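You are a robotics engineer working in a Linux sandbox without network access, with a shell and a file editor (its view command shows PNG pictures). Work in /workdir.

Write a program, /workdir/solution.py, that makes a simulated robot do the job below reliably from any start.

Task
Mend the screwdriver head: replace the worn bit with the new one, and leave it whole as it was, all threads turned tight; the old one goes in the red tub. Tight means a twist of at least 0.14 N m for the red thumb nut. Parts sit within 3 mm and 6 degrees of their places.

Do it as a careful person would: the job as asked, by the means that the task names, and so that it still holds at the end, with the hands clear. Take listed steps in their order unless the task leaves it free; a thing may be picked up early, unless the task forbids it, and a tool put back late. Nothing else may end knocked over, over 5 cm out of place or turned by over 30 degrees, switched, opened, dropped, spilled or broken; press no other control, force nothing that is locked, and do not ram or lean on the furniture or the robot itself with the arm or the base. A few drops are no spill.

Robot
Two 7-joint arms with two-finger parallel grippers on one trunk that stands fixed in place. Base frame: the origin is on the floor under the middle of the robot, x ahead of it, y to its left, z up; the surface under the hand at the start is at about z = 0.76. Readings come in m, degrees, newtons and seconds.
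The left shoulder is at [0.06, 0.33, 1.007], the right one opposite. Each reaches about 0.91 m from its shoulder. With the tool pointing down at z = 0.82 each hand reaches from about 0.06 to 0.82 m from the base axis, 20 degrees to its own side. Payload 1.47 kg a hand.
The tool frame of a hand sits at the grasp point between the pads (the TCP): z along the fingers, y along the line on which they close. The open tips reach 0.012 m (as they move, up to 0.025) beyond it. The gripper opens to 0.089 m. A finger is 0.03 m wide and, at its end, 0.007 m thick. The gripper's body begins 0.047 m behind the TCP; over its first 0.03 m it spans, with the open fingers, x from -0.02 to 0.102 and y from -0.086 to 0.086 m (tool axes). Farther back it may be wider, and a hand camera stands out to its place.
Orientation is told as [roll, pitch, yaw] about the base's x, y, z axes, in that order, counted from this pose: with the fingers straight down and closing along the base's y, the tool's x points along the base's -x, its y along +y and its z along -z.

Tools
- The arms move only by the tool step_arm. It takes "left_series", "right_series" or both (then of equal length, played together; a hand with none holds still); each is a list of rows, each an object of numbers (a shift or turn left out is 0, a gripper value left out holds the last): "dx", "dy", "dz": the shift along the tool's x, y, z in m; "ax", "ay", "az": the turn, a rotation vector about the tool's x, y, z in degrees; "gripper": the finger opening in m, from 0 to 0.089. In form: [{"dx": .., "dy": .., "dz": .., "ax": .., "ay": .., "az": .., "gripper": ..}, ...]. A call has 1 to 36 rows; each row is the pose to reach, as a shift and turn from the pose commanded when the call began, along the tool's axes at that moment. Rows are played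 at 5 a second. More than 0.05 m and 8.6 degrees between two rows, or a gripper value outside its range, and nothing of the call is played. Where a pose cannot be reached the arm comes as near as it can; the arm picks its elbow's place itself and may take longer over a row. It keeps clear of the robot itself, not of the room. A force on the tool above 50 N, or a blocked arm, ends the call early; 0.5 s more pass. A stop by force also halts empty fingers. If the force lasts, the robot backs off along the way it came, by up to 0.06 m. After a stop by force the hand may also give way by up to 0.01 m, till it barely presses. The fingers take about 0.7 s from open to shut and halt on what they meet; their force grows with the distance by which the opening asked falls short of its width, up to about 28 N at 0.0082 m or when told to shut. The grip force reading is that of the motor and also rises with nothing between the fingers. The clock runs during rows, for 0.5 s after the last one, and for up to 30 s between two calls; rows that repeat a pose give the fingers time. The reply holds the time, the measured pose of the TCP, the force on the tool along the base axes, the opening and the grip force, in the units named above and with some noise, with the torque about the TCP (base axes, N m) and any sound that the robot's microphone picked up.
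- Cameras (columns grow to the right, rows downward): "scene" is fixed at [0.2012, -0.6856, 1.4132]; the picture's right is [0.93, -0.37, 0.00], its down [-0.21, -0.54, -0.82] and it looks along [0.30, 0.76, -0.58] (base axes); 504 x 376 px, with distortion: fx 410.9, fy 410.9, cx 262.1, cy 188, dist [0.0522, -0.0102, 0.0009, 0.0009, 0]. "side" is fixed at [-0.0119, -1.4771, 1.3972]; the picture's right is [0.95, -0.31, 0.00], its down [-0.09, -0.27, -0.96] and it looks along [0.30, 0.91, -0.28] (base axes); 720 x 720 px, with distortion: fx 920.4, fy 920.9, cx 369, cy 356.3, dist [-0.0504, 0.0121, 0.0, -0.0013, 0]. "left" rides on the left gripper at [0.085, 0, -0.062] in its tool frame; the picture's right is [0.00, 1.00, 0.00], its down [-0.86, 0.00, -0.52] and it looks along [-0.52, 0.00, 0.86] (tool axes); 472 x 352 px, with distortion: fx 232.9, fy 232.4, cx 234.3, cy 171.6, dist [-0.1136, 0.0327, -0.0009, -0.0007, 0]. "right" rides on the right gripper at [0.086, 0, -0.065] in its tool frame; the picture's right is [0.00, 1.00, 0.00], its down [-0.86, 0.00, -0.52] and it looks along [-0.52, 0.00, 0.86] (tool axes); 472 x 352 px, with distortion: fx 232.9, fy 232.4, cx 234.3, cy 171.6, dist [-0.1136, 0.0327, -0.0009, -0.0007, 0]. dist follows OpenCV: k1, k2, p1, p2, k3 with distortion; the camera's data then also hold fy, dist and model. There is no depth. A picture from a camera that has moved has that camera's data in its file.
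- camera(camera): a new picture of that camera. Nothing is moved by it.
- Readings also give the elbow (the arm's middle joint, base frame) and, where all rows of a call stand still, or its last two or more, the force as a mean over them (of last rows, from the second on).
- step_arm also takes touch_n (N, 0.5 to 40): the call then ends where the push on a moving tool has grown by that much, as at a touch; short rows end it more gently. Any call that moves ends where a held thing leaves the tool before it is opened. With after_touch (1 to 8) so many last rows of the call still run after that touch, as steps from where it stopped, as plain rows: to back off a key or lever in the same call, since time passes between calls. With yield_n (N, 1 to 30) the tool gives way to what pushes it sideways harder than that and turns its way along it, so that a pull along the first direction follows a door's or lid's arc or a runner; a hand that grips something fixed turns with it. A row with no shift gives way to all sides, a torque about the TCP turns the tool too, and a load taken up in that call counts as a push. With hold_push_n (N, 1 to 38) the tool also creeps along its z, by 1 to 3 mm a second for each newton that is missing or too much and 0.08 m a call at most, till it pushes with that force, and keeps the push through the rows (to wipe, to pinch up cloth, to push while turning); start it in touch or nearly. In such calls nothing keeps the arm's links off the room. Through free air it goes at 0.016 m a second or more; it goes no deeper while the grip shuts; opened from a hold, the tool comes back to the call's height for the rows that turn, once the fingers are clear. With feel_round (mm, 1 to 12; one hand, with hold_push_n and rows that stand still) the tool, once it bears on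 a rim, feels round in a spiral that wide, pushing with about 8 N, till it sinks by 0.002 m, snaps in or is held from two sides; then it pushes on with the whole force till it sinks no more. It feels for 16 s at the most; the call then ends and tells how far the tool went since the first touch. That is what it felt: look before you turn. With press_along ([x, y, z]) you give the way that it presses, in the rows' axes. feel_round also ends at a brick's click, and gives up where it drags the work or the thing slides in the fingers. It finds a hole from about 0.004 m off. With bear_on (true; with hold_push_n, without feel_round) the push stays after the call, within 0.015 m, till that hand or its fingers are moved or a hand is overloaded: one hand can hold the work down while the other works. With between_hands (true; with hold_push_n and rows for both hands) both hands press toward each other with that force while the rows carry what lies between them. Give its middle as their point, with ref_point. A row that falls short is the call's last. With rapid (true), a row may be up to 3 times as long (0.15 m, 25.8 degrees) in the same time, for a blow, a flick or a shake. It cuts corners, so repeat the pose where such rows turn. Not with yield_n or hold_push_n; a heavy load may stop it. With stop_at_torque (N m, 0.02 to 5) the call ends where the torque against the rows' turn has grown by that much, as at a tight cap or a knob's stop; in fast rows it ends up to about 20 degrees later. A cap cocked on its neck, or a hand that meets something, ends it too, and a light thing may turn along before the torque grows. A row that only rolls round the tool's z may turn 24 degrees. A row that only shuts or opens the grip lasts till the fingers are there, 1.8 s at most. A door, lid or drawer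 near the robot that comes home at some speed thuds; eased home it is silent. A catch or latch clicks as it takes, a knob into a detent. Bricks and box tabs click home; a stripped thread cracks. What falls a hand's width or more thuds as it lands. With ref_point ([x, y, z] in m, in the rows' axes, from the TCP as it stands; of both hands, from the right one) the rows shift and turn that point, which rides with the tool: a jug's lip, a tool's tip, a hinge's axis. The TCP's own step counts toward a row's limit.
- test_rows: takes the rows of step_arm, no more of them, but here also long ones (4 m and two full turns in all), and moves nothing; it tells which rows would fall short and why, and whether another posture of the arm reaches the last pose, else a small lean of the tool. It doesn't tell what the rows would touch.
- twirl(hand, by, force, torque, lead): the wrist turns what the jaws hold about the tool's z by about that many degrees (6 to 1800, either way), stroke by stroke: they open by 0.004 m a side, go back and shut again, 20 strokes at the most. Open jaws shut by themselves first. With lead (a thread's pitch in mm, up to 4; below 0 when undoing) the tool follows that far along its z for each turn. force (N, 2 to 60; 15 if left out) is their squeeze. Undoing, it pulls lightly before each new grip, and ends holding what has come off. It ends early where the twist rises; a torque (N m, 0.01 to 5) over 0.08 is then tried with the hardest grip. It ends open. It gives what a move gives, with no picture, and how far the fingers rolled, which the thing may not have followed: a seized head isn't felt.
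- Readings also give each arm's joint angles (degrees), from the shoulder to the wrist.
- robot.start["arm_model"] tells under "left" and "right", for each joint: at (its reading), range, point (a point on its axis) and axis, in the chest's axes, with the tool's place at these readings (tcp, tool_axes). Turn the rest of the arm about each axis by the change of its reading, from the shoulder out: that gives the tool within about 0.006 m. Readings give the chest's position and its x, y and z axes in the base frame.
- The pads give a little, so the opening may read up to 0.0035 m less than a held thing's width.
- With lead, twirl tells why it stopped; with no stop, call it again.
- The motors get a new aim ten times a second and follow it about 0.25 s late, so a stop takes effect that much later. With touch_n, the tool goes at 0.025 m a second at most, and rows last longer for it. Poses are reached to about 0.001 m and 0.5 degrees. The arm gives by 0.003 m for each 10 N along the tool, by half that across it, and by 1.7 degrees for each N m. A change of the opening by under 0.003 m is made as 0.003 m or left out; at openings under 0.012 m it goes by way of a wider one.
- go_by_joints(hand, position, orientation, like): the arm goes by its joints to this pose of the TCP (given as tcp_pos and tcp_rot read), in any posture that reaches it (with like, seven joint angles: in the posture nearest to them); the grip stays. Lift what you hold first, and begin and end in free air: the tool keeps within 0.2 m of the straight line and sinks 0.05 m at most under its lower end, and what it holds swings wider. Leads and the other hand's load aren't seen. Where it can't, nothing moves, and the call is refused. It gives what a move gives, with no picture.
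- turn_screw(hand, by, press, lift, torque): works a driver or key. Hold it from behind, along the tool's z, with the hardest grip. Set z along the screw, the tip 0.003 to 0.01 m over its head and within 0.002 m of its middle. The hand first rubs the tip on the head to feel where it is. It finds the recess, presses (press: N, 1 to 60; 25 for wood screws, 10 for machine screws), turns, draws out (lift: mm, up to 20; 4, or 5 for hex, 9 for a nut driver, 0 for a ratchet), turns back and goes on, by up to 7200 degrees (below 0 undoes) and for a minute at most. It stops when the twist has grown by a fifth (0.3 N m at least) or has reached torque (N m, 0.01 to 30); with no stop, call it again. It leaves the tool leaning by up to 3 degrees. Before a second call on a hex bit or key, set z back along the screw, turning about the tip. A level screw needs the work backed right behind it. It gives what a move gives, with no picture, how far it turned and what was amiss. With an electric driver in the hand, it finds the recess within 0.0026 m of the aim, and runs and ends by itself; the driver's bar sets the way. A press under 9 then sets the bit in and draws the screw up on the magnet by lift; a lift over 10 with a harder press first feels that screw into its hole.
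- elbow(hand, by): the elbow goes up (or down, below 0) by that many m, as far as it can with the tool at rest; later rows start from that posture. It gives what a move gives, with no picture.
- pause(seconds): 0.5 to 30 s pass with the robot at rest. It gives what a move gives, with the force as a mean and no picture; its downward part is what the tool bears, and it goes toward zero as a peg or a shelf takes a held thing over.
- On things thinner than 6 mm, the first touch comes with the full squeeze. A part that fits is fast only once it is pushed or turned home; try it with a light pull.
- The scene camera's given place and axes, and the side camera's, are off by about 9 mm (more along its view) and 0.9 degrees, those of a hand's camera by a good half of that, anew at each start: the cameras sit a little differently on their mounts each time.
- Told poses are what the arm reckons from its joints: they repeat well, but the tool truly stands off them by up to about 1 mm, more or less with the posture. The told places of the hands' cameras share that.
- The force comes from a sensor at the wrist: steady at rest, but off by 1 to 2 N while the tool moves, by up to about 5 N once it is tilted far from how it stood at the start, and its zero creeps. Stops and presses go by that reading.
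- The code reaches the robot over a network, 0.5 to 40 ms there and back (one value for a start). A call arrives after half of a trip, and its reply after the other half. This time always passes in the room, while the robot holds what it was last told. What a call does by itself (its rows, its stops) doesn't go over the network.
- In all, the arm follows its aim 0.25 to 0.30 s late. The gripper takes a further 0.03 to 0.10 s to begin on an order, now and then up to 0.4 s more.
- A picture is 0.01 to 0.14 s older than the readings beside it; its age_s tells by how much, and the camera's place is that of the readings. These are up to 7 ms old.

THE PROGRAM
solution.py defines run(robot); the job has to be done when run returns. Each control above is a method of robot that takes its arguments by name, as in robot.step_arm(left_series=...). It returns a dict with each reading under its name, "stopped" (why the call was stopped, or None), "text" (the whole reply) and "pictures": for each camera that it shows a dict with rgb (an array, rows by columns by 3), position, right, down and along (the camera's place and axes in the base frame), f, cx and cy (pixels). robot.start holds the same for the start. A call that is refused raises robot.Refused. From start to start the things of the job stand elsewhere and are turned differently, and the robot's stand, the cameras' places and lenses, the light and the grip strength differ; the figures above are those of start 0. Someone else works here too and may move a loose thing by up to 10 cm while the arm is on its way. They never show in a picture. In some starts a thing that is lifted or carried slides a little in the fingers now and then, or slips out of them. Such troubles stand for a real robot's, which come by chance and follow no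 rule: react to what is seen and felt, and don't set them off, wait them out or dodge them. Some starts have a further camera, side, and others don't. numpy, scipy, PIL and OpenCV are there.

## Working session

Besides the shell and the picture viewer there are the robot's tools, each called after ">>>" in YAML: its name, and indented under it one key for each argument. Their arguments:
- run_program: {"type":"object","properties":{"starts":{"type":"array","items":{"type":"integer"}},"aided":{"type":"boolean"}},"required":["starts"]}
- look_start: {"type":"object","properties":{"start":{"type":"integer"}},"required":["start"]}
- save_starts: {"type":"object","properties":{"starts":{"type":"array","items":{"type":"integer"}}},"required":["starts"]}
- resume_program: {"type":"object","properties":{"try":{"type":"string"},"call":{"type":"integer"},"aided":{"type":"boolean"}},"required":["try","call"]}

Start 0 reads:
time_s: 0.0
left_tcp_pos: [0.3591, 0.1559, 1.1075]
left_tcp_rot: [0.0, 0.0, -0.1]
left_contact_force: [0.0, -0.1, -0.1]
left_torque: [0.01, 0.0, 0.0]
left_grip_width: 0.0887
left_grasp_force: 0.1
left_joint angles: [55.7, -26.8, -19.0, 117.7, -8.4, 87.8, -141.1]
left_elbow: [0.025, 0.4121, 1.2911]
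right_tcp_pos: [0.3547, -0.1657, 1.1234]
right_tcp_rot: [0.0, 0.0, -0.1]
right_contact_force: [0.2, 0.1, 0.0]
right_torque: [-0.02, 0.03, 0.0]
right_grip_width: 0.0887
right_grasp_force: 0.1
right_joint angles: [62.7, -29.3, -23.7, 115.8, -11.4, 91.3, -138.6]
right_elbow: [0.0321, -0.43, 1.2861]
chest position: [0.0, 0.0001, 1.007]
chest axes: [[1.0, -0.0004, 0.0], [0.0004, 1.0, 0.0], [0.0, 0.0, 1.0]]
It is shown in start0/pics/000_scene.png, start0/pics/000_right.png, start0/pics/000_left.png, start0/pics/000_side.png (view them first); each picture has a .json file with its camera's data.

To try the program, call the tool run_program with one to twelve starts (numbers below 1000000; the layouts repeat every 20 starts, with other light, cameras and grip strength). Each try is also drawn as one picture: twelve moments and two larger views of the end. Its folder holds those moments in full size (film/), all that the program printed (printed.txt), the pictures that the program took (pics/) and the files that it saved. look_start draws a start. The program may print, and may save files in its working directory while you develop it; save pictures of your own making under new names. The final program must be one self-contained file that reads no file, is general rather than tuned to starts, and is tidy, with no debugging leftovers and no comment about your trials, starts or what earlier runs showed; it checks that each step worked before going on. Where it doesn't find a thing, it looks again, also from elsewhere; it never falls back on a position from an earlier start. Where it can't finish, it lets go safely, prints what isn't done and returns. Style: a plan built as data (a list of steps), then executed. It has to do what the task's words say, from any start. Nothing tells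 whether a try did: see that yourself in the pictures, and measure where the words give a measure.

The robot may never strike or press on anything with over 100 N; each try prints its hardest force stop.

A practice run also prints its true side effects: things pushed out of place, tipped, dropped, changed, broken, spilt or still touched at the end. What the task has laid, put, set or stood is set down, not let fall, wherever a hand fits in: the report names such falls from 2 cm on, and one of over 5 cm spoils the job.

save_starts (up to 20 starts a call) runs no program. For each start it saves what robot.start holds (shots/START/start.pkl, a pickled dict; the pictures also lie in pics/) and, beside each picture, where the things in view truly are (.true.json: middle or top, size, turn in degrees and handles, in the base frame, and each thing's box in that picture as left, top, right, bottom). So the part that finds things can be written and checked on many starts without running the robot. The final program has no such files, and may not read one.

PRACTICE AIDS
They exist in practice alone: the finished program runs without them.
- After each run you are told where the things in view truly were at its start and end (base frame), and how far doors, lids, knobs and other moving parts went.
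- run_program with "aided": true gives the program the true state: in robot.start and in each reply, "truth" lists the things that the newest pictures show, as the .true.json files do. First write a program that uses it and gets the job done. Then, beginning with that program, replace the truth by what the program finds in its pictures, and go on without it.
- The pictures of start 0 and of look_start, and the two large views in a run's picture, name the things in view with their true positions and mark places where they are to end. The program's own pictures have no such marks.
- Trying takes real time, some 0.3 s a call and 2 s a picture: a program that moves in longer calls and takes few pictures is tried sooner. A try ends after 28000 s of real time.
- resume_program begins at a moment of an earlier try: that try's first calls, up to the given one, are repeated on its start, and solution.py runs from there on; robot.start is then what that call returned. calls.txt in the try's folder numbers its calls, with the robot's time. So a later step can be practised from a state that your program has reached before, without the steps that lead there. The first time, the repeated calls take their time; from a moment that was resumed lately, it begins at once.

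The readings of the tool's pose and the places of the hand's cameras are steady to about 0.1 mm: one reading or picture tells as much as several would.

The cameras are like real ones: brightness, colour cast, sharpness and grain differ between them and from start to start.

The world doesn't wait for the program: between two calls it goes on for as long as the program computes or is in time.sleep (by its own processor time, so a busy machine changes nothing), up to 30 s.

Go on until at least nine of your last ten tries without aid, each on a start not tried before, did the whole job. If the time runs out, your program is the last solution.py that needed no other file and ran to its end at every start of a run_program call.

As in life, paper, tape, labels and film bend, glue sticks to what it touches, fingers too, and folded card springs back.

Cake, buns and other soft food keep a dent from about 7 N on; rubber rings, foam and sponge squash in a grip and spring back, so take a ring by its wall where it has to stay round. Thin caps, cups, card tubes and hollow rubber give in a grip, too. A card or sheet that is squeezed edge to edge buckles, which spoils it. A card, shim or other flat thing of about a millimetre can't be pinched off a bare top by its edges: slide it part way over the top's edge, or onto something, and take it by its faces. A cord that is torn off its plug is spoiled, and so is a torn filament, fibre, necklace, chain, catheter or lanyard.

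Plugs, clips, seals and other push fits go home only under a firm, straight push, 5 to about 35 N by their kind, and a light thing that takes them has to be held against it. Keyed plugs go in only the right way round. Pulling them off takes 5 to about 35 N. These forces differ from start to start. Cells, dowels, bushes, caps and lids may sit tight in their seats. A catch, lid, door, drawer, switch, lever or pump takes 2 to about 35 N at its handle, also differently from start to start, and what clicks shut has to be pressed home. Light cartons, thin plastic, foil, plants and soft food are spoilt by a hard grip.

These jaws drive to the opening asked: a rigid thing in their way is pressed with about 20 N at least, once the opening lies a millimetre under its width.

```bash
cd /workdir; ls -laR . | head -50; cat start0/pics/*.json; nproc; free -g; python3 -V; pip list 2>/dev/null | head -50
```

```text
.:
total 16
drwxr-xr-x  4 agent agent 4096 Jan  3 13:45 .
drwxr-xr-x 22 root  root  4096 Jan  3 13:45 ..
drwxr-xr-x  2 agent agent 4096 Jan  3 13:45 pics
drwxr-xr-x  3 agent agent 4096 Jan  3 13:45 start0

./pics:
total 8
drwxr-xr-x 2 agent agent 4096 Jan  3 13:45 .
drwxr-xr-x 4 agent agent 4096 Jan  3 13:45 ..

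./start0:
total 12
drwxr-xr-x 3 agent agent 4096 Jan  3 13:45 .
drwxr-xr-x 4 agent agent 4096 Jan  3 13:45 ..
drwxr-xr-x 2 agent agent 4096 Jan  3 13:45 pics

./start0/pics:
total 1616
drwxr-xr-x 2 agent agent   4096 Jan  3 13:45 .
drwxr-xr-x 3 agent agent   4096 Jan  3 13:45 ..
-rw-r--r-- 1 agent agent    274 Jan  1  1970 000_left.json
-rw-r--r-- 1 agent agent 260288 Jan  1  1970 000_left.png
-rw-r--r-- 1 agent agent    274 Jan  1  1970 000_right.json
-rw-r--r-- 1 agent agent 269941 Jan  1  1970 000_right.png
-rw-r--r-- 1 agent agent    276 Jan  1  1970 000_scene.json
-rw-r--r-- 1 agent agent 333305 Jan  1  1970 000_scene.png
-rw-r--r-- 1 agent agent    274 Jan  1  1970 000_side.json
-rw-r--r-- 1 agent agent 757885 Jan  1  1970 000_side.png
{"position": [0.2743, 0.1558, 1.1692], "right": [0.0012, 1.0, 0.001], "down": [0.8552, -0.0015, 0.5184], "along": [0.5184, 0.0001, -0.8552], "f": 232.9, "cx": 234.3, "cy": 171.6, "fy": 232.4, "dist": [-0.1136, 0.0327, -0.0009, -0.0007, 0], "model": "radial", "age_s": 0.019}{"position": [0.2675, -0.1659, 1.1893], "right": [0.0013, 1.0, 0.0005], "down": [0.8548, -0.0013, 0.519], "along": [0.519, -0.0002, -0.8548], "f": 232.9, "cx": 234.3, "cy": 171.6, "fy": 232.4, "dist": [-0.1136, 0.0327, -0.0009, -0.0007, 0], "model": "radial", "age_s": 0.05}{"position": [0.2012, -0.6856, 1.4132], "right": [0.9286, -0.3711, 0.0], "down": [-0.2149, -0.5376, -0.8153], "along": [0.3026, 0.7571, -0.579], "f": 410.9, "cx": 262.1, "cy": 188.0, "fy": 410.9, "dist": [0.0522, -0.0102, 0.0009, 0.0009, 0], "model": "radial", "age_s": 0.088}{"position": [-0.0119, -1.4771, 1.3972], "right": [0.9507, -0.31, 0.0], "down": [-0.0878, -0.2691, -0.9591], "along": [0.2973, 0.9119, -0.2831], "f": 920.4, "cx": 369.0, "cy": 356.3, "fy": 920.9, "dist": [-0.0504, 0.0121, 0.0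, -0.0013, 0], "model": "radial", "age_s": 0.089}2
               total        used        free      shared  buff/cache   available
Mem:               3           0           3           0           0           3
Swap:              0           0           0
Python 3.13.15
```

View /workdir/start0/pics/000_scene.png

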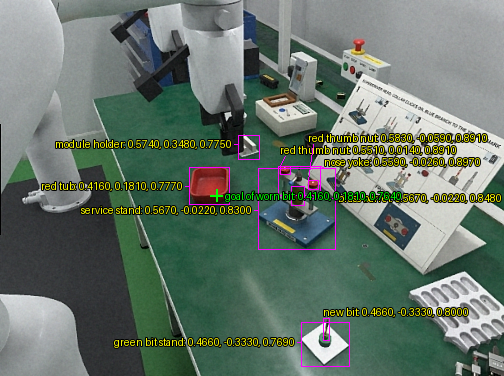

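View /workdir/start0/pics/000_right.png

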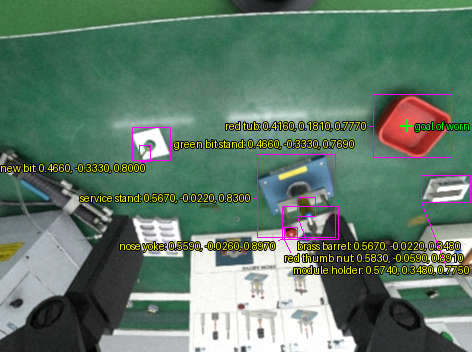

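View /workdir/start0/pics/000_left.png

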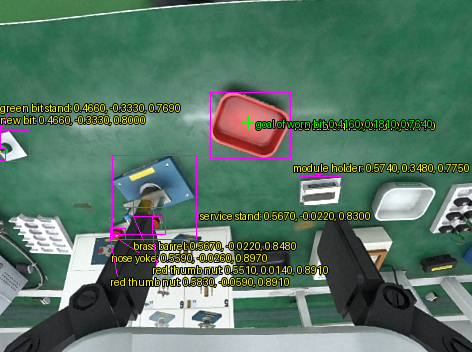

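View /workdir/start0/pics/000_side.png

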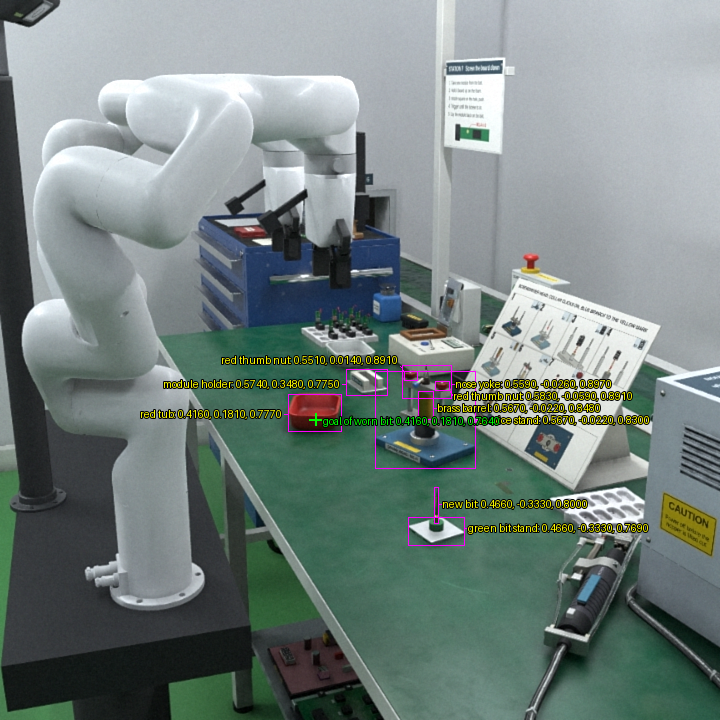

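>>> save_starts:
  starts: [0,1,2,3,4,5,6,7,8,9,10,11,12,13,14,15,16,17,18,19]

```text
shots/0: start.pkl, pics/000_scene.true.json, pics/000_right.true.json, pics/000_left.true.json, pics/000_side.true.json
shots/1: start.pkl, pics/000_scene.true.json, pics/000_right.true.json, pics/000_left.true.json, pics/000_side.true.json
shots/2: start.pkl, pics/000_scene.true.json, pics/000_right.true.json, pics/000_left.true.json, pics/000_side.true.json
shots/3: start.pkl, pics/000_scene.true.json, pics/000_right.true.json, pics/000_left.true.json, pics/000_side.true.json
shots/4: start.pkl, pics/000_scene.true.json, pics/000_right.true.json, pics/000_left.true.json, pics/000_side.true.json
shots/5: start.pkl, pics/000_scene.true.json, pics/000_right.true.json, pics/000_left.true.json, pics/000_side.true.json
shots/6: start.pkl, pics/000_scene.true.json, pics/000_right.true.json, pics/000_left.true.json, pics/000_side.true.json
shots/7: start.pkl, pics/000_scene.true.json, pics/000_right.true.json, pics/000_left.true.json, pics/000_side.true.json
shots/8: start.pkl, pics/000_scene.true.json, pics/000_right.true.json, pics/000_left.true.json, pics/000_side.true.json
shots/9: start.pkl, pics/000_scene.true.json, pics/000_right.true.json, pics/000_left.true.json, pics/000_side.true.json
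shots/10: start.pkl, pics/000_scene.true.json, pics/000_right.true.json, pics/000_left.true.json, pics/000_side.true.json
shots/11: start.pkl, pics/000_scene.true.json, pics/000_right.true.json, pics/000_left.true.json, pics/000_side.true.json
shots/12: start.pkl, pics/000_scene.true.json, pics/000_right.true.json, pics/000_left.true.json, pics/000_side.true.json
shots/13: start.pkl, pics/000_scene.true.json, pics/000_right.true.json, pics/000_left.true.json, pics/000_side.true.json
shots/14: start.pkl, pics/000_scene.true.json, pics/000_right.true.json, pics/000_left.true.json, pics/000_side.true.json
shots/15: start.pkl, pics/000_scene.true.json, pics/000_right.true.json, pics/000_left.true.json, pics/000_side.true.json
shots/16: start.pkl, pics/000_scene.true.json, pics/000_right.true.json, pics/000_left.true.json, pics/000_side.true.json
shots/17: start.pkl, pics/000_scene.true.json, pics/000_right.true.json, pics/000_left.true.json, pics/000_side.true.json
shots/18: start.pkl, pics/000_scene.true.json, pics/000_right.true.json, pics/000_left.true.json, pics/000_side.true.json
shots/19: start.pkl, pics/000_scene.true.json, pics/000_right.true.json, pics/000_left.true.json, pics/000_side.true.json
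```

```bash
cd /workdir; ls shots/0 shots/0/pics; cat shots/0/pics/000_scene.true.json; echo; python3 -c "
import pickle
s=pickle.load(open('shots/0/start.pkl','rb'))
for k,v in s.items():
    if k=='pictures':
        for c,p in v.items(): print(c,{a:(b.shape if a=='rgb' else b) for a,b in p.items()})
    else: print(k,repr(v))
"; python3 -c "import cv2,scipy,numpy,PIL;print(cv2.__version__,scipy.__version__,numpy.__version__,PIL.__version__)"; python3 -c "import matplotlib"; which gcc g++
```

```text
shots/0:
pics
start.pkl

shots/0/pics:
000_left.json
000_left.png
000_left.true.json
000_right.json
000_right.png
000_right.true.json
000_scene.json
000_scene.png
000_scene.true.json
000_side.json
000_side.png
000_side.true.json
{"time_s": 0.0, "things": [{"name": "service stand", "centre": [0.567, -0.022, 0.83], "size": [0.15, 0.11, 0.139], "yaw": -67.0, "tilt": 0, "foot_top_z": [0.76, 0.899], "box": [258, 168, 335, 249]}, {"name": "new bit", "centre": [0.466, -0.333, 0.8], "size": [0.006, 0.006, 0.068], "yaw": -76.0, "tilt": 0, "foot_top_z": [0.766, 0.834], "box": [323, 318, 329, 340]}, {"name": "brass barrel", "centre": [0.567, -0.022, 0.848], "size": [0.026, 0.025, 0.05], "yaw": -67.0, "tilt": 0, "foot_top_z": [0.823, 0.873], "box": [291, 186, 304, 205]}, {"name": "nose yoke", "centre": [0.559, -0.026, 0.897], "size": [0.1, 0.043, 0.048], "yaw": -67.0, "tilt": 0, "foot_top_z": [0.873, 0.921], "box": [278, 166, 320, 195]}, {"name": "red thumb nut", "centre": [0.551, 0.014, 0.891], "size": [0.022, 0.021, 0.012], "yaw": -67.0, "tilt": 0, "foot_top_z": [0.885, 0.897], "box": [280, 166, 290, 174]}, {"name": "red thumb nut", "centre": [0.583, -0.059, 0.891], "size": [0.022, 0.021, 0.012], "yaw": -67.0, "tilt": 0, "foot_top_z": [0.885, 0.897], "box": [308, 180, 318, 189]},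 {"name": "head scrap", "top": [0.416, 0.181, 0.764], "size": [0.113, 0.08], "yaw": -111.0}, {"name": "red tub", "centre": [0.416, 0.181, 0.777], "size": [0.125, 0.092, 0.034], "yaw": -111.0, "tilt": 0, "foot_top_z": [0.76, 0.794], "box": [189, 167, 229, 204]}, {"name": "green bit stand", "centre": [0.466, -0.333, 0.769], "size": [0.06, 0.06, 0.018], "yaw": -76.0, "tilt": 0, "foot_top_z": [0.76, 0.778], "box": [301, 322, 349, 366]}, {"name": "module holder", "centre": [0.574, 0.348, 0.775], "size": [0.09, 0.06, 0.03], "yaw": -84.0, "tilt": 0, "foot_top_z": [0.76, 0.79], "box": [238, 135, 259, 159]}]}
stopped None
text 'time_s: 0.0\nleft_tcp_pos: [0.3591, 0.1559, 1.1075]\nleft_tcp_rot: [0.0, 0.0, -0.1]\nleft_contact_force: [0.0, -0.1, -0.1]\nleft_torque: [0.01, 0.0, 0.0]\nleft_grip_width: 0.0887\nleft_grasp_force: 0.1\nleft_joint angles: [55.7, -26.8, -19.0, 117.7, -8.4, 87.8, -141.1]\nleft_elbow: [0.025, 0.4121, 1.2911]\nright_tcp_pos: [0.3547, -0.1657, 1.1234]\nright_tcp_rot: [0.0, 0.0, -0.1]\nright_contact_force: [0.2, 0.1, 0.0]\nright_torque: [-0.02, 0.03, 0.0]\nright_grip_width: 0.0887\nright_grasp_force: 0.1\nright_joint angles: [62.7, -29.3, -23.7, 115.8, -11.4, 91.3, -138.6]\nright_elbow: [0.0321, -0.43, 1.2861]\nchest position: [0.0, 0.0001, 1.007]\nchest axes: [[1.0, -0.0004, 0.0], [0.0004, 1.0, 0.0], [0.0, 0.0, 1.0]]'
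time_s 0.0
left_tcp_pos [0.3591, 0.1559, 1.1075]
left_tcp_rot [0.0, 0.0, -0.1]
left_contact_force [0.0, -0.1, -0.1]
left_torque [0.01, 0.0, 0.0]
left_grip_width 0.0887
left_grasp_force 0.1
left_joint angles [55.7, -26.8, -19.0, 117.7, -8.4, 87.8, -141.1]
left_elbow [0.025, 0.4121, 1.2911]
right_tcp_pos [0.3547, -0.1657, 1.1234]
right_tcp_rot [0.0, 0.0, -0.1]
right_contact_force [0.2, 0.1, 0.0]
right_torque [-0.02, 0.03, 0.0]
right_grip_width 0.0887
right_grasp_force 0.1
right_joint angles [62.7, -29.3, -23.7, 115.8, -11.4, 91.3, -138.6]
right_elbow [0.0321, -0.43, 1.2861]
chest position [0.0, 0.0001, 1.007]
chest axes [[1.0, -0.0004, 0.0], [0.0004, 1.0, 0.0], [0.0, 0.0, 1.0]]
scene {'position': array([ 0.2012, -0.6856,  1.4132]), 'right': array([ 0.9286, -0.3711,  0.    ]), 'down': array([-0.2149, -0.5376, -0.8153]), 'along': array([ 0.3026,  0.7571, -0.579 ]), 'f': 410.9, 'cx': 262.1, 'cy': 188.0, 'fy': 410.9, 'dist': array([ 0.0522, -0.0102,  0.0009,  0.0009,  0.    ]), 'model': 'radial', 'age_s': 0.088, 'rgb': (376, 504, 3)}
right {'position': array([ 0.2675, -0.1659,  1.1893]), 'right': array([1.3e-03, 1.0e+00, 5.0e-04]), 'down': array([ 0.8548, -0.0013,  0.519 ]), 'along': array([ 5.190e-01, -2.000e-04, -8.548e-01]), 'f': 232.9, 'cx': 234.3, 'cy': 171.6, 'fy': 232.4, 'dist': array([-0.1136,  0.0327, -0.0009, -0.0007,  0.    ]), 'model': 'radial', 'age_s': 0.05, 'rgb': (352, 472, 3)}
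left {'position': array([0.2743, 0.1558, 1.1692]), 'right': array([0.0012, 1.    , 0.001 ]), 'down': array([ 0.8552, -0.0015,  0.5184]), 'along': array([ 5.184e-01,  1.000e-04, -8.552e-01]), 'f': 232.9, 'cx': 234.3, 'cy': 171.6, 'fy': 232.4, 'dist': array([-0.1136,  0.0327, -0.0009, -0.0007,  0.    ]), 'model': 'radial', 'age_s': 0.019, 'rgb': (352, 472, 3)}
side {'position': array([-0.0119, -1.4771,  1.3972]), 'right': array([ 0.9507, -0.31  ,  0.    ]), 'down': array([-0.0878, -0.2691, -0.9591]), 'along': array([ 0.2973,  0.9119, -0.2831]), 'f': 920.4, 'cx': 369.0, 'cy': 356.3, 'fy': 920.9, 'dist': array([-0.0504,  0.0121,  0.    , -0.0013,  0.    ]), 'model': 'radial', 'age_s': 0.089, 'rgb': (720, 720, 3)}
arm_model {'left': {'at': [55.7, -26.79, -18.97, 117.74, -8.44, 87.85, -141.07], 'range': [[-175.0, 175.0], [-116.0, 118.0], [-175.0, 175.0], [-3.0, 181.0], [-175.0, 175.0], [-95.0, 178.0], [-175.0, 175.0]], 'point': [[0.06, 0.33, 0.0], [0.06, 0.33, 0.0], [-0.0144, 0.4391, 0.2615], [0.0246, 0.4121, 0.2839], [0.3001, 0.2039, 0.3475], [0.3001, 0.2039, 0.3475], [0.3592, 0.1561, 0.2504]], 'axis': [[0.0, 0.0, -1.0], [0.8261, 0.5635, 0.0], [0.254, -0.3724, -0.8926], [0.6178, 0.7726, -0.1465], [-0.7769, 0.6285, 0.0381], [0.6289, 0.7775, 0.0002], [0.0003, -0.0005, 1.0]], 'slides': [False, False, False, False, False, False, False], 'tcp': [0.3592, 0.1562, 0.1006], 'tool_axes': [[-1.0, 0.0007, 0.0003], [0.0007, 1.0, 0.0005], [-0.0003, 0.0005, -1.0]]}, 'right': {'at': [62.66, -29.29, -23.72, 115.79, -11.37, 91.35, -138.55], 'range': [[-175.0, 175.0], [-116.0, 118.0], [-175.0, 175.0], [-3.0, 181.0], [-175.0, 175.0], [-95.0, 178.0], [-175.0, 175.0]], 'point': [[0.06, -0.33, 0.0], [0.06, -0.33, 0.0], [-0.0058, -0.4573, 0.2555], [0.0322, -0.4298, 0.2791], [0.2977, -0.2159, 0.3632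], [0.2977, -0.2159, 0.3632], [0.3547, -0.1656, 0.2662]], 'axis': [[0.0, 0.0, 1.0], [-0.8883, 0.4592, 0.0], [-0.2247, -0.4346, 0.8721], [-0.6521, 0.7321, 0.1968], [0.7497, 0.6614, 0.0238], [-0.6616, 0.7499, -0.0002], [0.0004, 0.0001, -1.0]], 'slides': [False, False, False, False, False, False, False], 'tcp': [0.3548, -0.1656, 0.1164], 'tool_axes': [[-1.0, 0.0005, -0.0004], [0.0005, 1.0, 0.0001], [0.0004, 0.0001, -1.0]]}}
4.12.0 1.16.1 2.3.5 12.3.0Traceback (most recent call last):
  File "<string>", line 1, in <module>
    import matplotlib
ModuleNotFoundError: No module named 'matplotlib'
which: no gcc in (/usr/local/sbin:/usr/local/bin:/usr/sbin:/usr/bin:/sbin:/bin)
which: no g++ in (/usr/local/sbin:/usr/local/bin:/usr/sbin:/usr/bin:/sbin:/bin)
```

View /workdir/shots/0/pics/000_side.png

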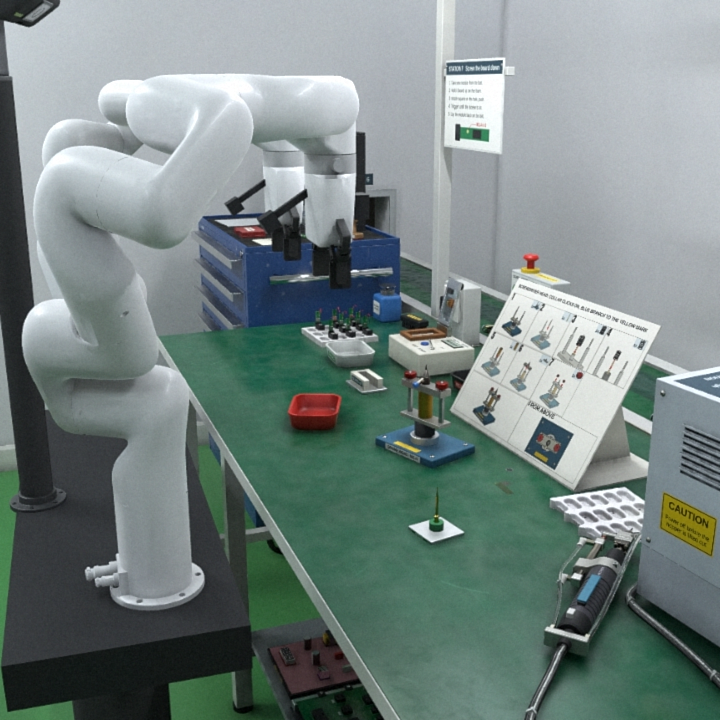

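```bash
cd /workdir; cat > lay.py <<'E'
import json,glob,pickle,numpy as np,cv2
for s in range(20):
    T={}
    for f in glob.glob(f'shots/{s}/pics/*.true.json'):
        for t in json.load(open(f))['things']:
            c=t.get('centre',t.get('top'))
            T[(t['name'],tuple(c))]=t
    st=pickle.load(open(f'shots/{s}/start.pkl','rb'))
    print('START',s,list(st['pictures']),st['left_tcp_pos'],st['right_tcp_pos'],st['chest position'])
    for (n,c),t in sorted(T.items()):
        print('   ',n,c,t['size'],t['yaw'],t.get('foot_top_z'))
ims=[cv2.resize(cv2.imread(f'shots/{s}/pics/000_scene.png'),(504,376)) for s in range(20)]
cv2.imwrite('all_scene.png',np.vstack([np.hstack(ims[i*4:i*4+4]) for i in range(5)]))
E
python3 lay.py
```

```text
START 0 ['scene', 'right', 'left', 'side'] [0.3591, 0.1559, 1.1075] [0.3547, -0.1657, 1.1234] [0.0, 0.0001, 1.007]
    brass barrel (0.567, -0.022, 0.848) [0.026, 0.025, 0.05] -67.0 [0.823, 0.873]
    green bit stand (0.466, -0.333, 0.769) [0.06, 0.06, 0.018] -76.0 [0.76, 0.778]
    head scrap (0.416, 0.181, 0.764) [0.113, 0.08] -111.0 None
    module holder (0.574, 0.348, 0.775) [0.09, 0.06, 0.03] -84.0 [0.76, 0.79]
    new bit (0.466, -0.333, 0.8) [0.006, 0.006, 0.068] -76.0 [0.766, 0.834]
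    nose yoke (0.559, -0.026, 0.897) [0.1, 0.043, 0.048] -67.0 [0.873, 0.921]
    red thumb nut (0.551, 0.014, 0.891) [0.022, 0.021, 0.012] -67.0 [0.885, 0.897]
    red thumb nut (0.583, -0.059, 0.891) [0.022, 0.021, 0.012] -67.0 [0.885, 0.897]
    red tub (0.416, 0.181, 0.777) [0.125, 0.092, 0.034] -111.0 [0.76, 0.794]
    service stand (0.567, -0.022, 0.83) [0.15, 0.11, 0.139] -67.0 [0.76, 0.899]
START 1 ['scene', 'right', 'left', 'side'] [0.3823, 0.0856, 1.1026] [0.3909, -0.2486, 1.0869] [0.0, -0.0002, 1.0071]
    brass barrel (0.568, -0.207, 0.848) [0.026, 0.025, 0.05] -116.0 [0.823, 0.873]
    green bit stand (0.514, -0.379, 0.769) [0.06, 0.06, 0.018] -91.0 [0.76, 0.778]
    head scrap (0.472, 0.163, 0.764) [0.113, 0.08] -102.0 None
    new bit (0.514, -0.379, 0.8) [0.006, 0.006, 0.068] -91.0 [0.766, 0.834]
    nose yoke (0.56, -0.203, 0.897) [0.1, 0.043, 0.048] -116.0 [0.873, 0.921]
    red thumb nut (0.55, -0.243, 0.891) [0.022, 0.021, 0.012] -116.0 [0.885, 0.897]
    red thumb nut (0.586, -0.171, 0.891) [0.022, 0.021, 0.012] -116.0 [0.885, 0.897]
    red tub (0.472, 0.163, 0.777) [0.125, 0.092, 0.034] -102.0 [0.76, 0.794]
    round sticker (0.673, -0.191, 0.76) [0.014, 0.013, 0.0] -18.0 [0.76, 0.76]
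    service stand (0.568, -0.207, 0.83) [0.15, 0.11, 0.139] -116.0 [0.76, 0.899]
    tape strip (0.629, -0.256, 0.76) [0.047, 0.012, 0.0] -89.0 [0.76, 0.76]
START 2 ['scene', 'right', 'left', 'side'] [0.3909, -0.028, 1.0603] [0.3408, -0.4128, 1.1403] [0.0002, -0.0, 1.0068]
    brass barrel (0.451, -0.238, 0.848) [0.026, 0.025, 0.05] -65.0 [0.823, 0.873]
    green bit stand (0.397, -0.403, 0.769) [0.06, 0.06, 0.018] -123.0 [0.76, 0.778]
    head scrap (0.434, 0.128, 0.764) [0.113, 0.08] -68.0 None
    module holder (0.557, 0.263, 0.775) [0.09, 0.06, 0.03] -88.0 [0.76, 0.79]
    new bit (0.397, -0.403, 0.8) [0.006, 0.006, 0.068] -123.0 [0.766, 0.834]
    nose yoke (0.443, -0.242, 0.897) [0.1, 0.043, 0.048] -65.0 [0.873, 0.921]
    red thumb nut (0.434, -0.202, 0.891) [0.022, 0.021, 0.012] -65.0 [0.885, 0.897]
    red thumb nut (0.468, -0.275, 0.891) [0.022, 0.021, 0.012] -65.0 [0.885, 0.897]
    red tub (0.434, 0.128, 0.777) [0.125, 0.092, 0.034] -68.0 [0.76, 0.794]
    round sticker (0.622, -0.247, 0.76) [0.014, 0.013, 0.0] -21.0 [0.76, 0.76]
    screwdriver head leaflet (0.738, -0.16, 0.893) [0.42, 0.193, 0.265] -91.0 [0.76, 1.025]Traceback (most recent call last):
  File "/workdir/lay.py", line 11, in <module>
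    print('   ',n,c,t['size'],t['yaw'],t.get('foot_top_z'))
                    ~^^^^^^^^
KeyError: 'size'
```

View /workdir/all_scene.png

```text
The path /workdir/all_scene.png does not exist. Please provide a valid path.
```

```bash
cd /workdir; cat > lay.py <<'E'
import json,glob,pickle,numpy as np,cv2
names={}
for s in range(20):
    T={}
    for f in glob.glob(f'shots/{s}/pics/*.true.json'):
        for t in json.load(open(f))['things']:
            c=t.get('centre',t.get('top'))
            if c is None or 'size' not in t:
                names.setdefault(t['name'],t); continue
            T[(t['name'],tuple(c))]=t
            names.setdefault(t['name'],t)
    st=pickle.load(open(f'shots/{s}/start.pkl','rb'))
    out=f'{s:2d} '
    for key in ['service stand','green bit stand','red tub','module holder','screwdriver head leaflet']:
        for (n,c),t in sorted(T.items()):
            if n==key: out+=f'| {n[:7]} {c[0]:.3f} {c[1]:.3f} {t["yaw"]:.0f} '
    print(out, len(st['pictures']),st['left_tcp_pos'],st['right_tcp_pos'])
for n,t in names.items(): print(n,t)
ims=[cv2.resize(cv2.imread(f'shots/{s}/pics/000_scene.png'),(504,376)) for s in range(20)]
cv2.imwrite('all_scene.png',np.vstack([np.hstack(ims[i*4:i*4+4]) for i in range(5)]))
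E
python3 lay.py
```

```text
 0 | service 0.567 -0.022 -67 | green b 0.466 -0.333 -76 | red tub 0.416 0.181 -111 | module  0.574 0.348 -84  4 [0.3591, 0.1559, 1.1075] [0.3547, -0.1657, 1.1234]
 1 | service 0.568 -0.207 -116 | green b 0.514 -0.379 -91 | red tub 0.472 0.163 -102  4 [0.3823, 0.0856, 1.1026] [0.3909, -0.2486, 1.0869]
 2 | service 0.451 -0.238 -65 | green b 0.397 -0.403 -123 | red tub 0.434 0.128 -68 | module  0.557 0.263 -88 | screwdr 0.738 -0.160 -91  4 [0.3909, -0.028, 1.0603] [0.3408, -0.4128, 1.1403]
 3 | service 0.437 -0.195 -82 | red tub 0.465 0.052 -77 | module  0.591 0.197 -89  4 [0.3913, 0.0257, 1.0993] [0.316, -0.3383, 1.1827]
 4 | service 0.539 -0.172 -138 | green b 0.579 -0.359 -115 | red tub 0.483 0.231 -53  4 [0.3804, 0.0921, 1.1088] [0.3787, -0.2655, 1.1292]
 5 | service 0.595 -0.089 -59 | red tub 0.472 0.174 -96  4 [0.3678, 0.1349, 1.1617] [0.3586, -0.1581, 1.1037]
 6 | service 0.579 -0.038 -109 | red tub 0.557 0.138 -85  4 [0.3506, 0.1754, 1.1311] [0.371, -0.1256, 1.1671]
 7 | service 0.388 -0.143 -94 | green b 0.534 -0.327 -59 | red tub 0.417 0.201 -86  4 [0.3826, 0.0853, 1.1233] [0.4282, -0.2721, 1.1065]
 8 | service 0.422 -0.099 -46 | green b 0.435 -0.450 -73 | red tub 0.464 0.128 -91 | module  0.569 0.227 -89 | screwdr 0.759 -0.208 -95  4 [0.3834, 0.0804, 1.1485] [0.4136, -0.208, 1.0859]
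 9 | service 0.512 -0.153 -83 | red tub 0.503 0.235 -108  4 [0.3737, 0.1163, 1.1558] [0.3198, -0.225, 1.1538]
10 | service 0.478 -0.117 -173 | green b 0.494 -0.348 -74  4 [0.3753, 0.1128, 1.1852] [0.4189, -0.3023, 1.1232]
11 | service 0.462 -0.213 -106 | green b 0.447 -0.358 -85 | red tub 0.446 0.176 -94 | module  0.573 0.305 -85  4 [0.3906, 0.0278, 1.0605] [0.3754, -0.2705, 1.1306]
12 | service 0.615 0.001 -76  4 [0.3484, 0.1781, 1.177] [0.3724, -0.1205, 1.1422]
13 | service 0.420 -0.146 -126 | red tub 0.441 0.116 -85  4 [0.3868, 0.0587, 1.121] [0.317, -0.2301, 1.1878]
14 | service 0.552 -0.105 -143 | green b 0.490 -0.347 -90 | red tub 0.484 0.207 -80  4 [0.3827, 0.084, 1.095] [0.3298, -0.2114, 1.1455]
15 | service 0.432 -0.219 -104 | green b 0.441 -0.461 -105 | red tub 0.420 0.105 -97  4 [0.3909, -0.0216, 1.1332] [0.4352, -0.4548, 1.0958]
16 | service 0.569 -0.162 -126 | green b 0.546 -0.334 -105 | red tub 0.548 0.183 -85  4 [0.3771, 0.1051, 1.1382] [0.3815, -0.261, 1.1284]
17 | service 0.573 -0.103 -70 | red tub 0.572 0.161 -126  4 [0.3756, 0.1121, 1.0865] [0.3314, -0.2093, 1.1442]
18 | service 0.390 -0.084 -32 | red tub 0.474 0.199 -56  4 [0.3808, 0.0924, 1.1134] [0.3607, -0.1553, 1.1846]
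19 | service 0.364 -0.129 -81 | green b 0.436 -0.302 -131 | red tub 0.481 0.261 -121  4 [0.386, 0.065, 1.1155] [0.3689, -0.2803, 1.1049]
service stand {'name': 'service stand', 'centre': [0.567, -0.022, 0.83], 'size': [0.15, 0.11, 0.139], 'yaw': -67.0, 'tilt': 0, 'foot_top_z': [0.76, 0.899], 'box': [375, 371, 475, 468]}
new bit {'name': 'new bit', 'centre': [0.466, -0.333, 0.8], 'size': [0.006, 0.006, 0.068], 'yaw': -76.0, 'tilt': 0, 'foot_top_z': [0.766, 0.834], 'box': [434, 487, 438, 523]}
brass barrel {'name': 'brass barrel', 'centre': [0.567, -0.022, 0.848], 'size': [0.026, 0.025, 0.05], 'yaw': -67.0, 'tilt': 0, 'foot_top_z': [0.823, 0.873], 'box': [418, 391, 433, 419]}
nose yoke {'name': 'nose yoke', 'centre': [0.559, -0.026, 0.897], 'size': [0.1, 0.043, 0.048], 'yaw': -67.0, 'tilt': 0, 'foot_top_z': [0.873, 0.921], 'box': [402, 365, 451, 398]}
red thumb nut {'name': 'red thumb nut', 'centre': [0.551, 0.014, 0.891], 'size': [0.022, 0.021, 0.012], 'yaw': -67.0, 'tilt': 0, 'foot_top_z': [0.885, 0.897], 'box': [404, 371, 417, 380]}
head scrap {'name': 'head scrap', 'top': [0.416, 0.181, 0.764], 'size': [0.113, 0.08], 'yaw': -111.0}
red tub {'name': 'red tub', 'centre': [0.416, 0.181, 0.777], 'size': [0.125, 0.092, 0.034], 'yaw': -111.0, 'tilt': 0, 'foot_top_z': [0.76, 0.794], 'box': [288, 394, 341, 431]}
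green bit stand {'name': 'green bit stand', 'centre': [0.466, -0.333, 0.769], 'size': [0.06, 0.06, 0.018], 'yaw': -76.0, 'tilt': 0, 'foot_top_z': [0.76, 0.778], 'box': [408, 517, 464, 545]}
module holder {'name': 'module holder', 'centre': [0.574, 0.348, 0.775], 'size': [0.09, 0.06, 0.03], 'yaw': -84.0, 'tilt': 0, 'foot_top_z': [0.76, 0.79], 'box': [346, 369, 387, 395]}
tape strip {'name': 'tape strip', 'centre': [0.629, -0.256, 0.76], 'size': [0.047, 0.012, 0.0], 'yaw': -89.0, 'tilt': 0, 'foot_top_z': [0.76, 0.76]}
round sticker {'name': 'round sticker', 'centre': [0.673, -0.191, 0.76], 'size': [0.014, 0.013, 0.0], 'yaw': -18.0, 'tilt': 0, 'foot_top_z': [0.76, 0.76], 'box': [293, 435, 302, 438]}
screwdriver head leaflet {'name': 'screwdriver head leaflet', 'centre': [0.738, -0.16, 0.893], 'size': [0.42, 0.193, 0.265], 'yaw': -91.0, 'tilt': 0, 'foot_top_z': [0.76, 1.025], 'box': [403, 218, 612, 451]}
separator door {'name': 'separator door', 'centre': [0.654, -0.666, 0.974], 'handles': [[0.608, -0.655, 0.985]], 'moves': 'turns', 'axis': [0.0, 0.0, -1.0], 'pivot': [0.717, -0.658, 0.925], 'now': 0.0, 'shut_open': [0.0, 110.0]}
vibration dial {'name': 'vibration dial', 'centre': [0.646, -0.733, 1.068], 'handles': [[0.646, -0.733, 1.069]], 'moves': 'turns', 'axis': [0.0, 0.0, -1.0], 'pivot': [0.646, -0.733, 1.06], 'now': -0.0, 'shut_open': [-110.0, 110.0], 'box': [713, 366, 734, 385]}
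clear screw tube {'name': 'clear screw tube', 'centre': [0.553, -0.709, 0.823], 'corners': [[0.641, -0.64, 0.809], [0.642, -0.628, 0.802], [0.45, -0.776, 0.783], [0.45, -0.776, 0.783]], 'top_z': 0.85}
screwdriver trigger {'name': 'screwdriver trigger', 'centre': [0.492, -0.713, 0.803], 'handles': [[0.508, -0.699, 0.804]], 'moves': 'turns', 'axis': [-0.63, 0.78, 0.0], 'pivot': [0.468, -0.732, 0.8], 'now': -0.0, 'shut_open': [0.0, 3.0]}
auto-feed screwdriver {'name': 'auto-feed screwdriver', 'centre': [0.533, -0.662, 0.782], 'size': [0.33, 0.088, 0.044], 'yaw': -141.0, 'tilt': 1, 'foot_top_z': [0.758, 0.806], 'handles': [[0.49, -0.714, 0.78]]}
screwdriver direction switch {'name': 'screwdriver direction switch', 'centre': [0.442, -0.748, 0.8], 'handles': [[0.442, -0.748, 0.802]], 'moves': 'slides', 'axis': [0.63, -0.78, 0.0], 'now': -0.004, 'shut_open': [-0.004, 0.004]}
```

View /workdir/all_scene.png

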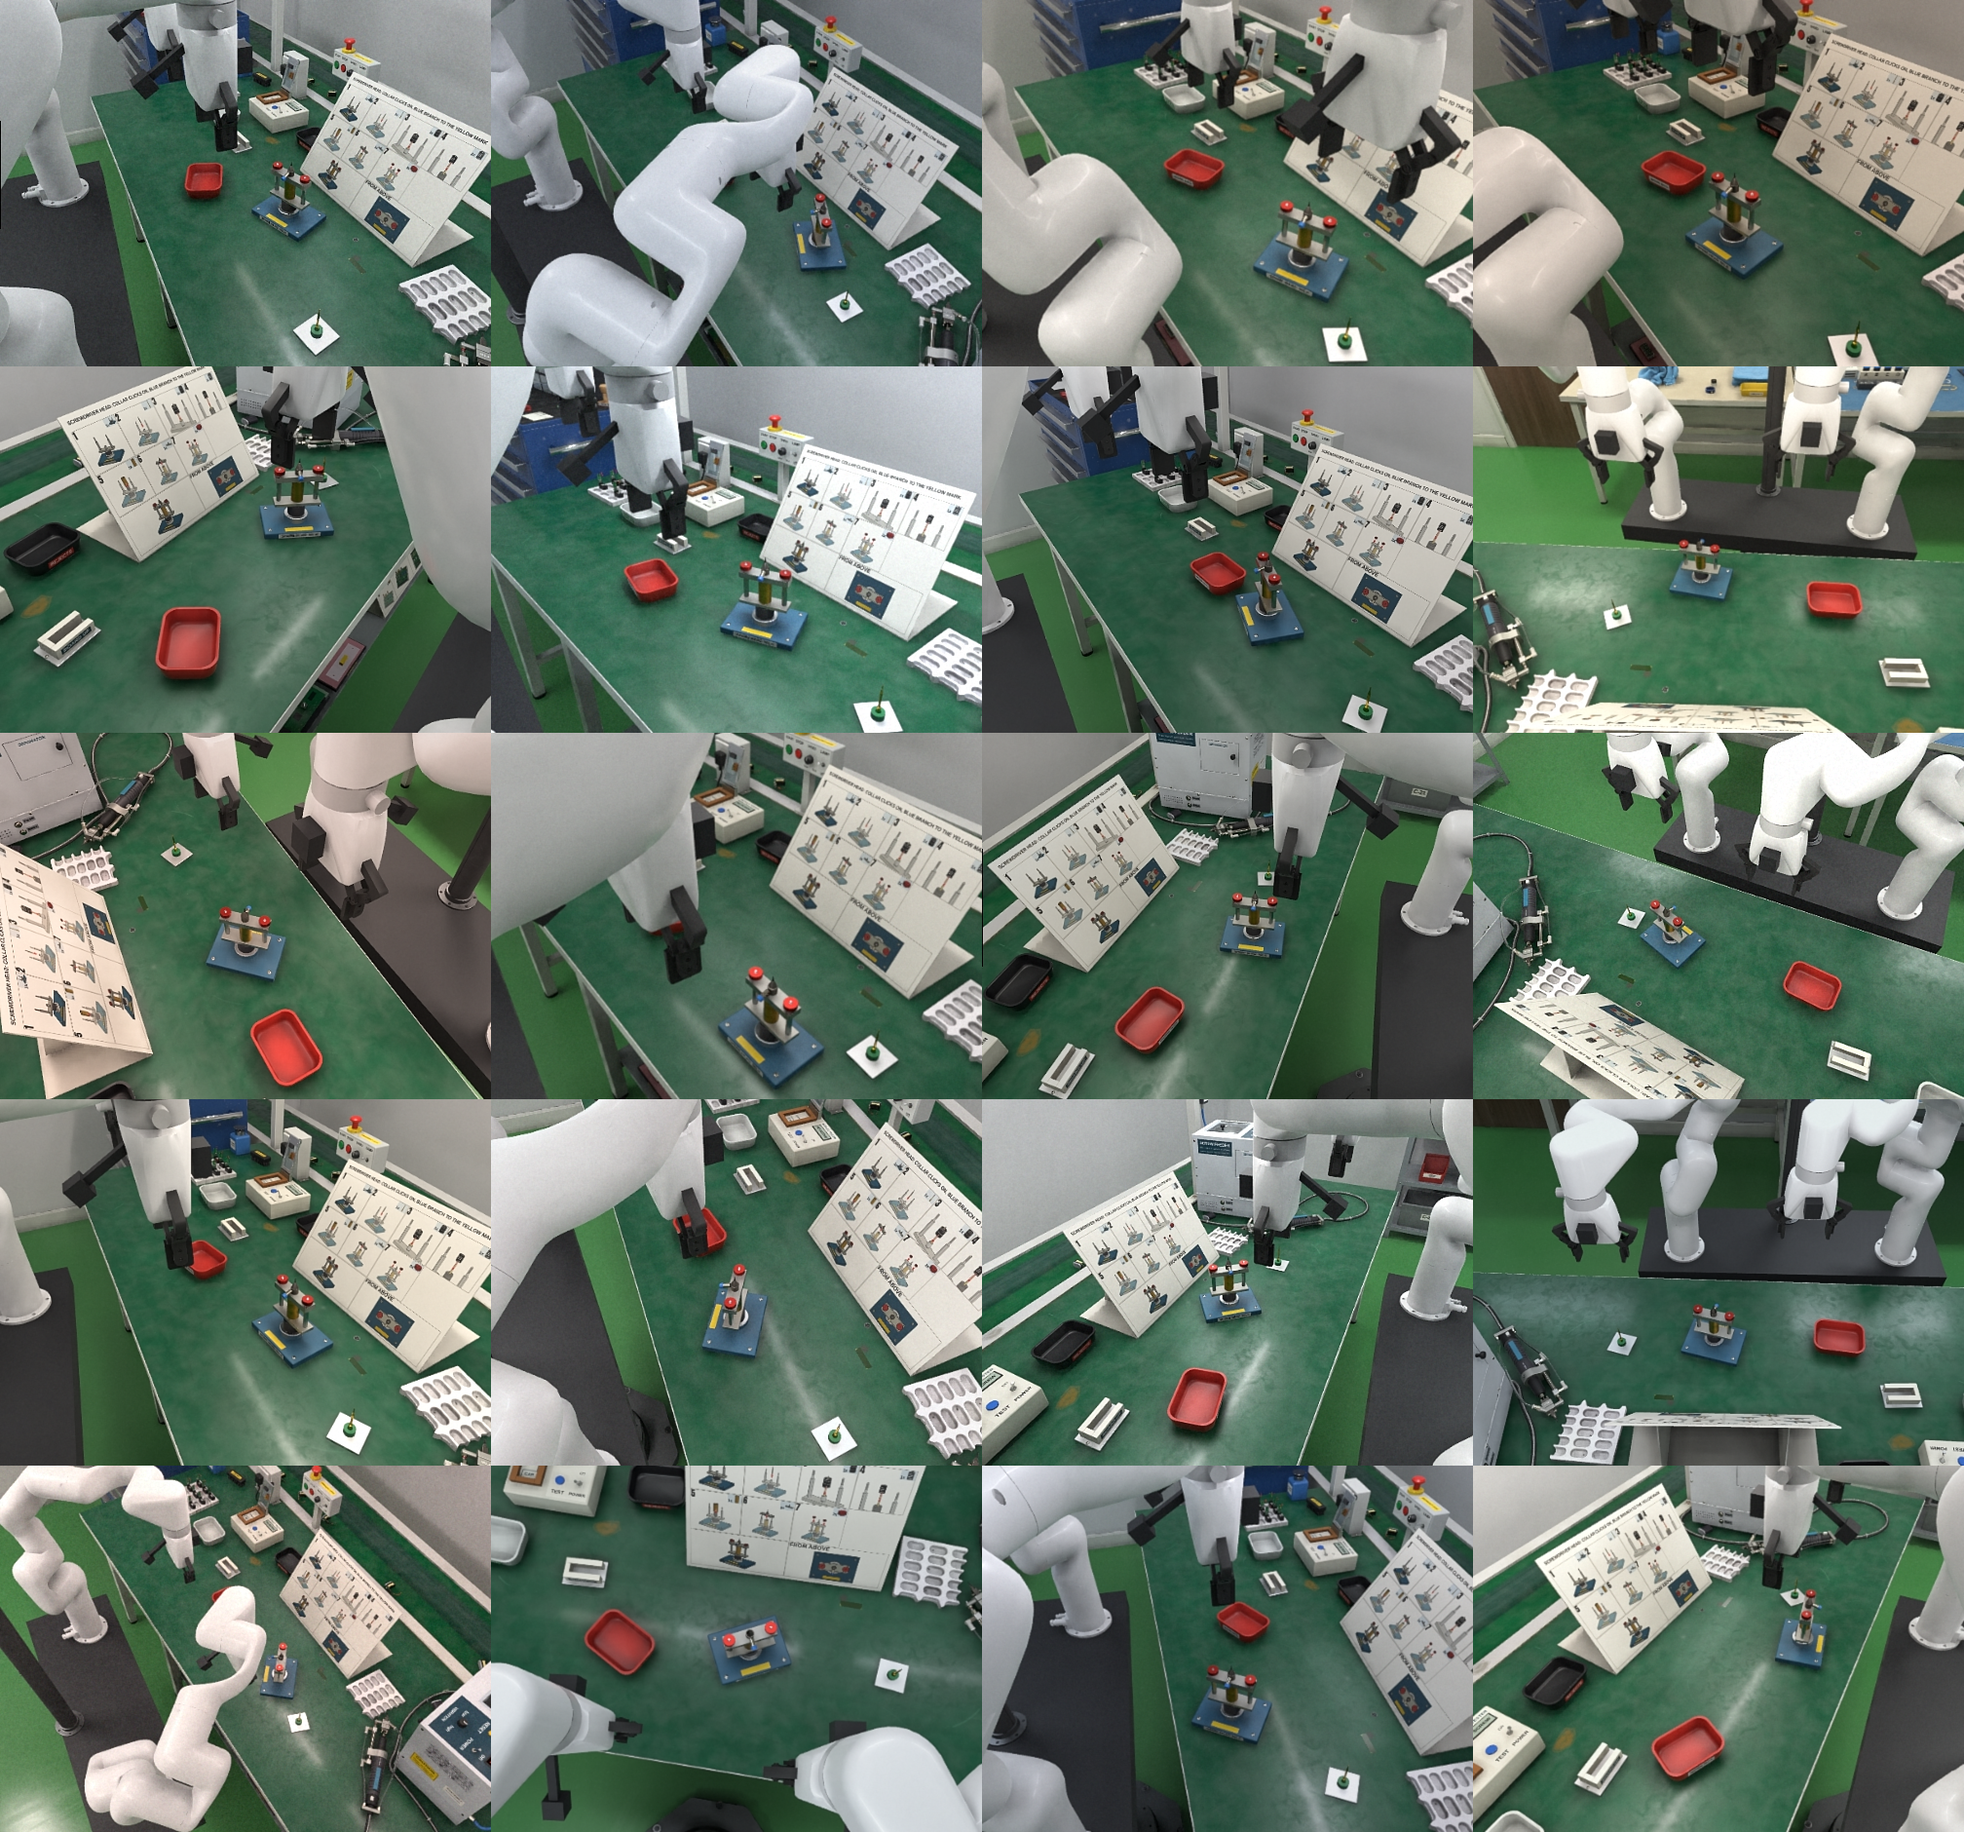

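```bash
cd /workdir; mkdir -p dev; cat > dev/base.py <<'E'
import numpy as np, cv2, json, pickle
from scipy.spatial.transform import Rotation as Rot
R0=np.diag([-1.,1.,-1.])
def rpy2R(r): return Rot.from_euler('xyz',r,degrees=True).as_matrix()@R0
def R2rpy(R): return Rot.from_matrix(R@R0).as_euler('xyz',degrees=True)
class Arm:
    def __init__(s,robot,side,st): s.r=robot; s.side=side; s.st=st
    @property
    def last(s): return s.st['last']
    @property
    def p(s): return np.array(s.last[s.side+'_tcp_pos'])
    @property
    def R(s): return rpy2R(s.last[s.side+'_tcp_rot'])
    @property
    def F(s): return np.array(s.last[s.side+'_contact_force'])
    @property
    def w(s): return s.last[s.side+'_grip_width']
    def call(s,name,**k):
        r=getattr(s.r,name)(**k)
        if s.side+'_tcp_pos' in r: s.st['last']=r
        return r
    def rows(s,rows,**k): return s.call('step_arm',**{s.side+'_series':rows},**k)
    def move(s,p,R=None,grip=None,step=0.03,astep=8,hold=0,**k):
        p0,Ra=s.p,s.R
        d=Ra.T@(np.array(p)-p0)
        a=np.zeros(3) if R is None else Rot.from_matrix(Ra.T@R).as_rotvec(degrees=True)
        n=int(max(1,np.ceil(np.linalg.norm(d)/step),np.ceil(np.linalg.norm(a)/astep)))
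        rows=[]
        for i in list(range(1,min(n,36-hold)+1))+[min(n,36-hold)]*hold:
            f=i/n
            r=dict(zip(['dx','dy','dz','ax','ay','az'],map(float,np.r_[d*f,a*f])))
            if grip is not None: r['gripper']=grip
            rows.append(r)
        r=s.rows(rows,**k)
        if n>36-hold and not r['stopped']: return s.move(p,R,grip,step,astep,hold,**k)
        return r
    def show(s,tag=''):
        l=s.last; q=s.side
        print(tag,'t',l['time_s'],l[q+'_tcp_pos'],l[q+'_tcp_rot'],'F',l[q+'_contact_force'],'T',l[q+'_torque'],'w',l[q+'_grip_width'],'g',l[q+'_grasp_force'],'j',l[q+'_joint angles'],'STOP:',l['stopped'])
def extra(r):
    return [l for l in r['text'].split('\n') if not l.startswith(('left_','right_','chest','time_s'))]
def save(name,pic,r=None):
    cv2.imwrite(name+'.png',pic['rgb'][:,:,::-1])
    d={k:(v.tolist() if hasattr(v,'tolist') else v) for k,v in pic.items() if k!='rgb'}
    if r is not None:
        d['read']={k:v for k,v in r.items() if k not in('pictures','text','arm_model')}
    json.dump(d,open(name+'.json','w'))
CAM=np.array([0.086,0,-0.065]); ALONG=np.array([-0.519,0,0.855])
def look_pose(target,dist,rpy):
    R=rpy2R(rpy)
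    return np.array(target)-R@ALONG*dist-R@CAM,R
def thing(r,name):
    return [t for t in r.get('truth',[]) if t['name']==name]
E
cat > dev/e1.py <<'E'
def run(robot):
    st={'last':robot.start}
    Rr=Arm(robot,'right',st); L=Arm(robot,'left',st)
    print(robot.start.keys()); print(robot.start.get('truth'))
    L.move([0.3,0.3,1.15]); L.show(); print(L.last.keys(), list(L.last['pictures']), extra(L.last))
    Rr.move([0.45,-0.2,1.15],rpy2R([0,-30,0]))
    for i,(y,z,d) in enumerate([(-0.16,0.92,0.28),(-0.02,0.96,0.16),(-0.11,0.96,0.16),(-0.21,0.96,0.16),(-0.31,0.96,0.16),(-0.21,0.88,0.16),(-0.11,0.88,0.16),(-0.02,0.88,0.16),(-0.06,0.83,0.18),(-0.26,0.83,0.18)]):
        x=0.64+(z-0.76)*0.51
        p,R=look_pose([x,y,z],d,[0,-28 if z>0.85 else -15,0])
        Rr.move(p,R,hold=1); Rr.show(i)
        r=robot.camera(camera='right'); save(f'leaf{i}',r['pictures']['right'])
        if i==0: print(r.keys(), r['text'])
E
cat dev/base.py dev/e1.py > solution.py
```

```text
(no output)
```

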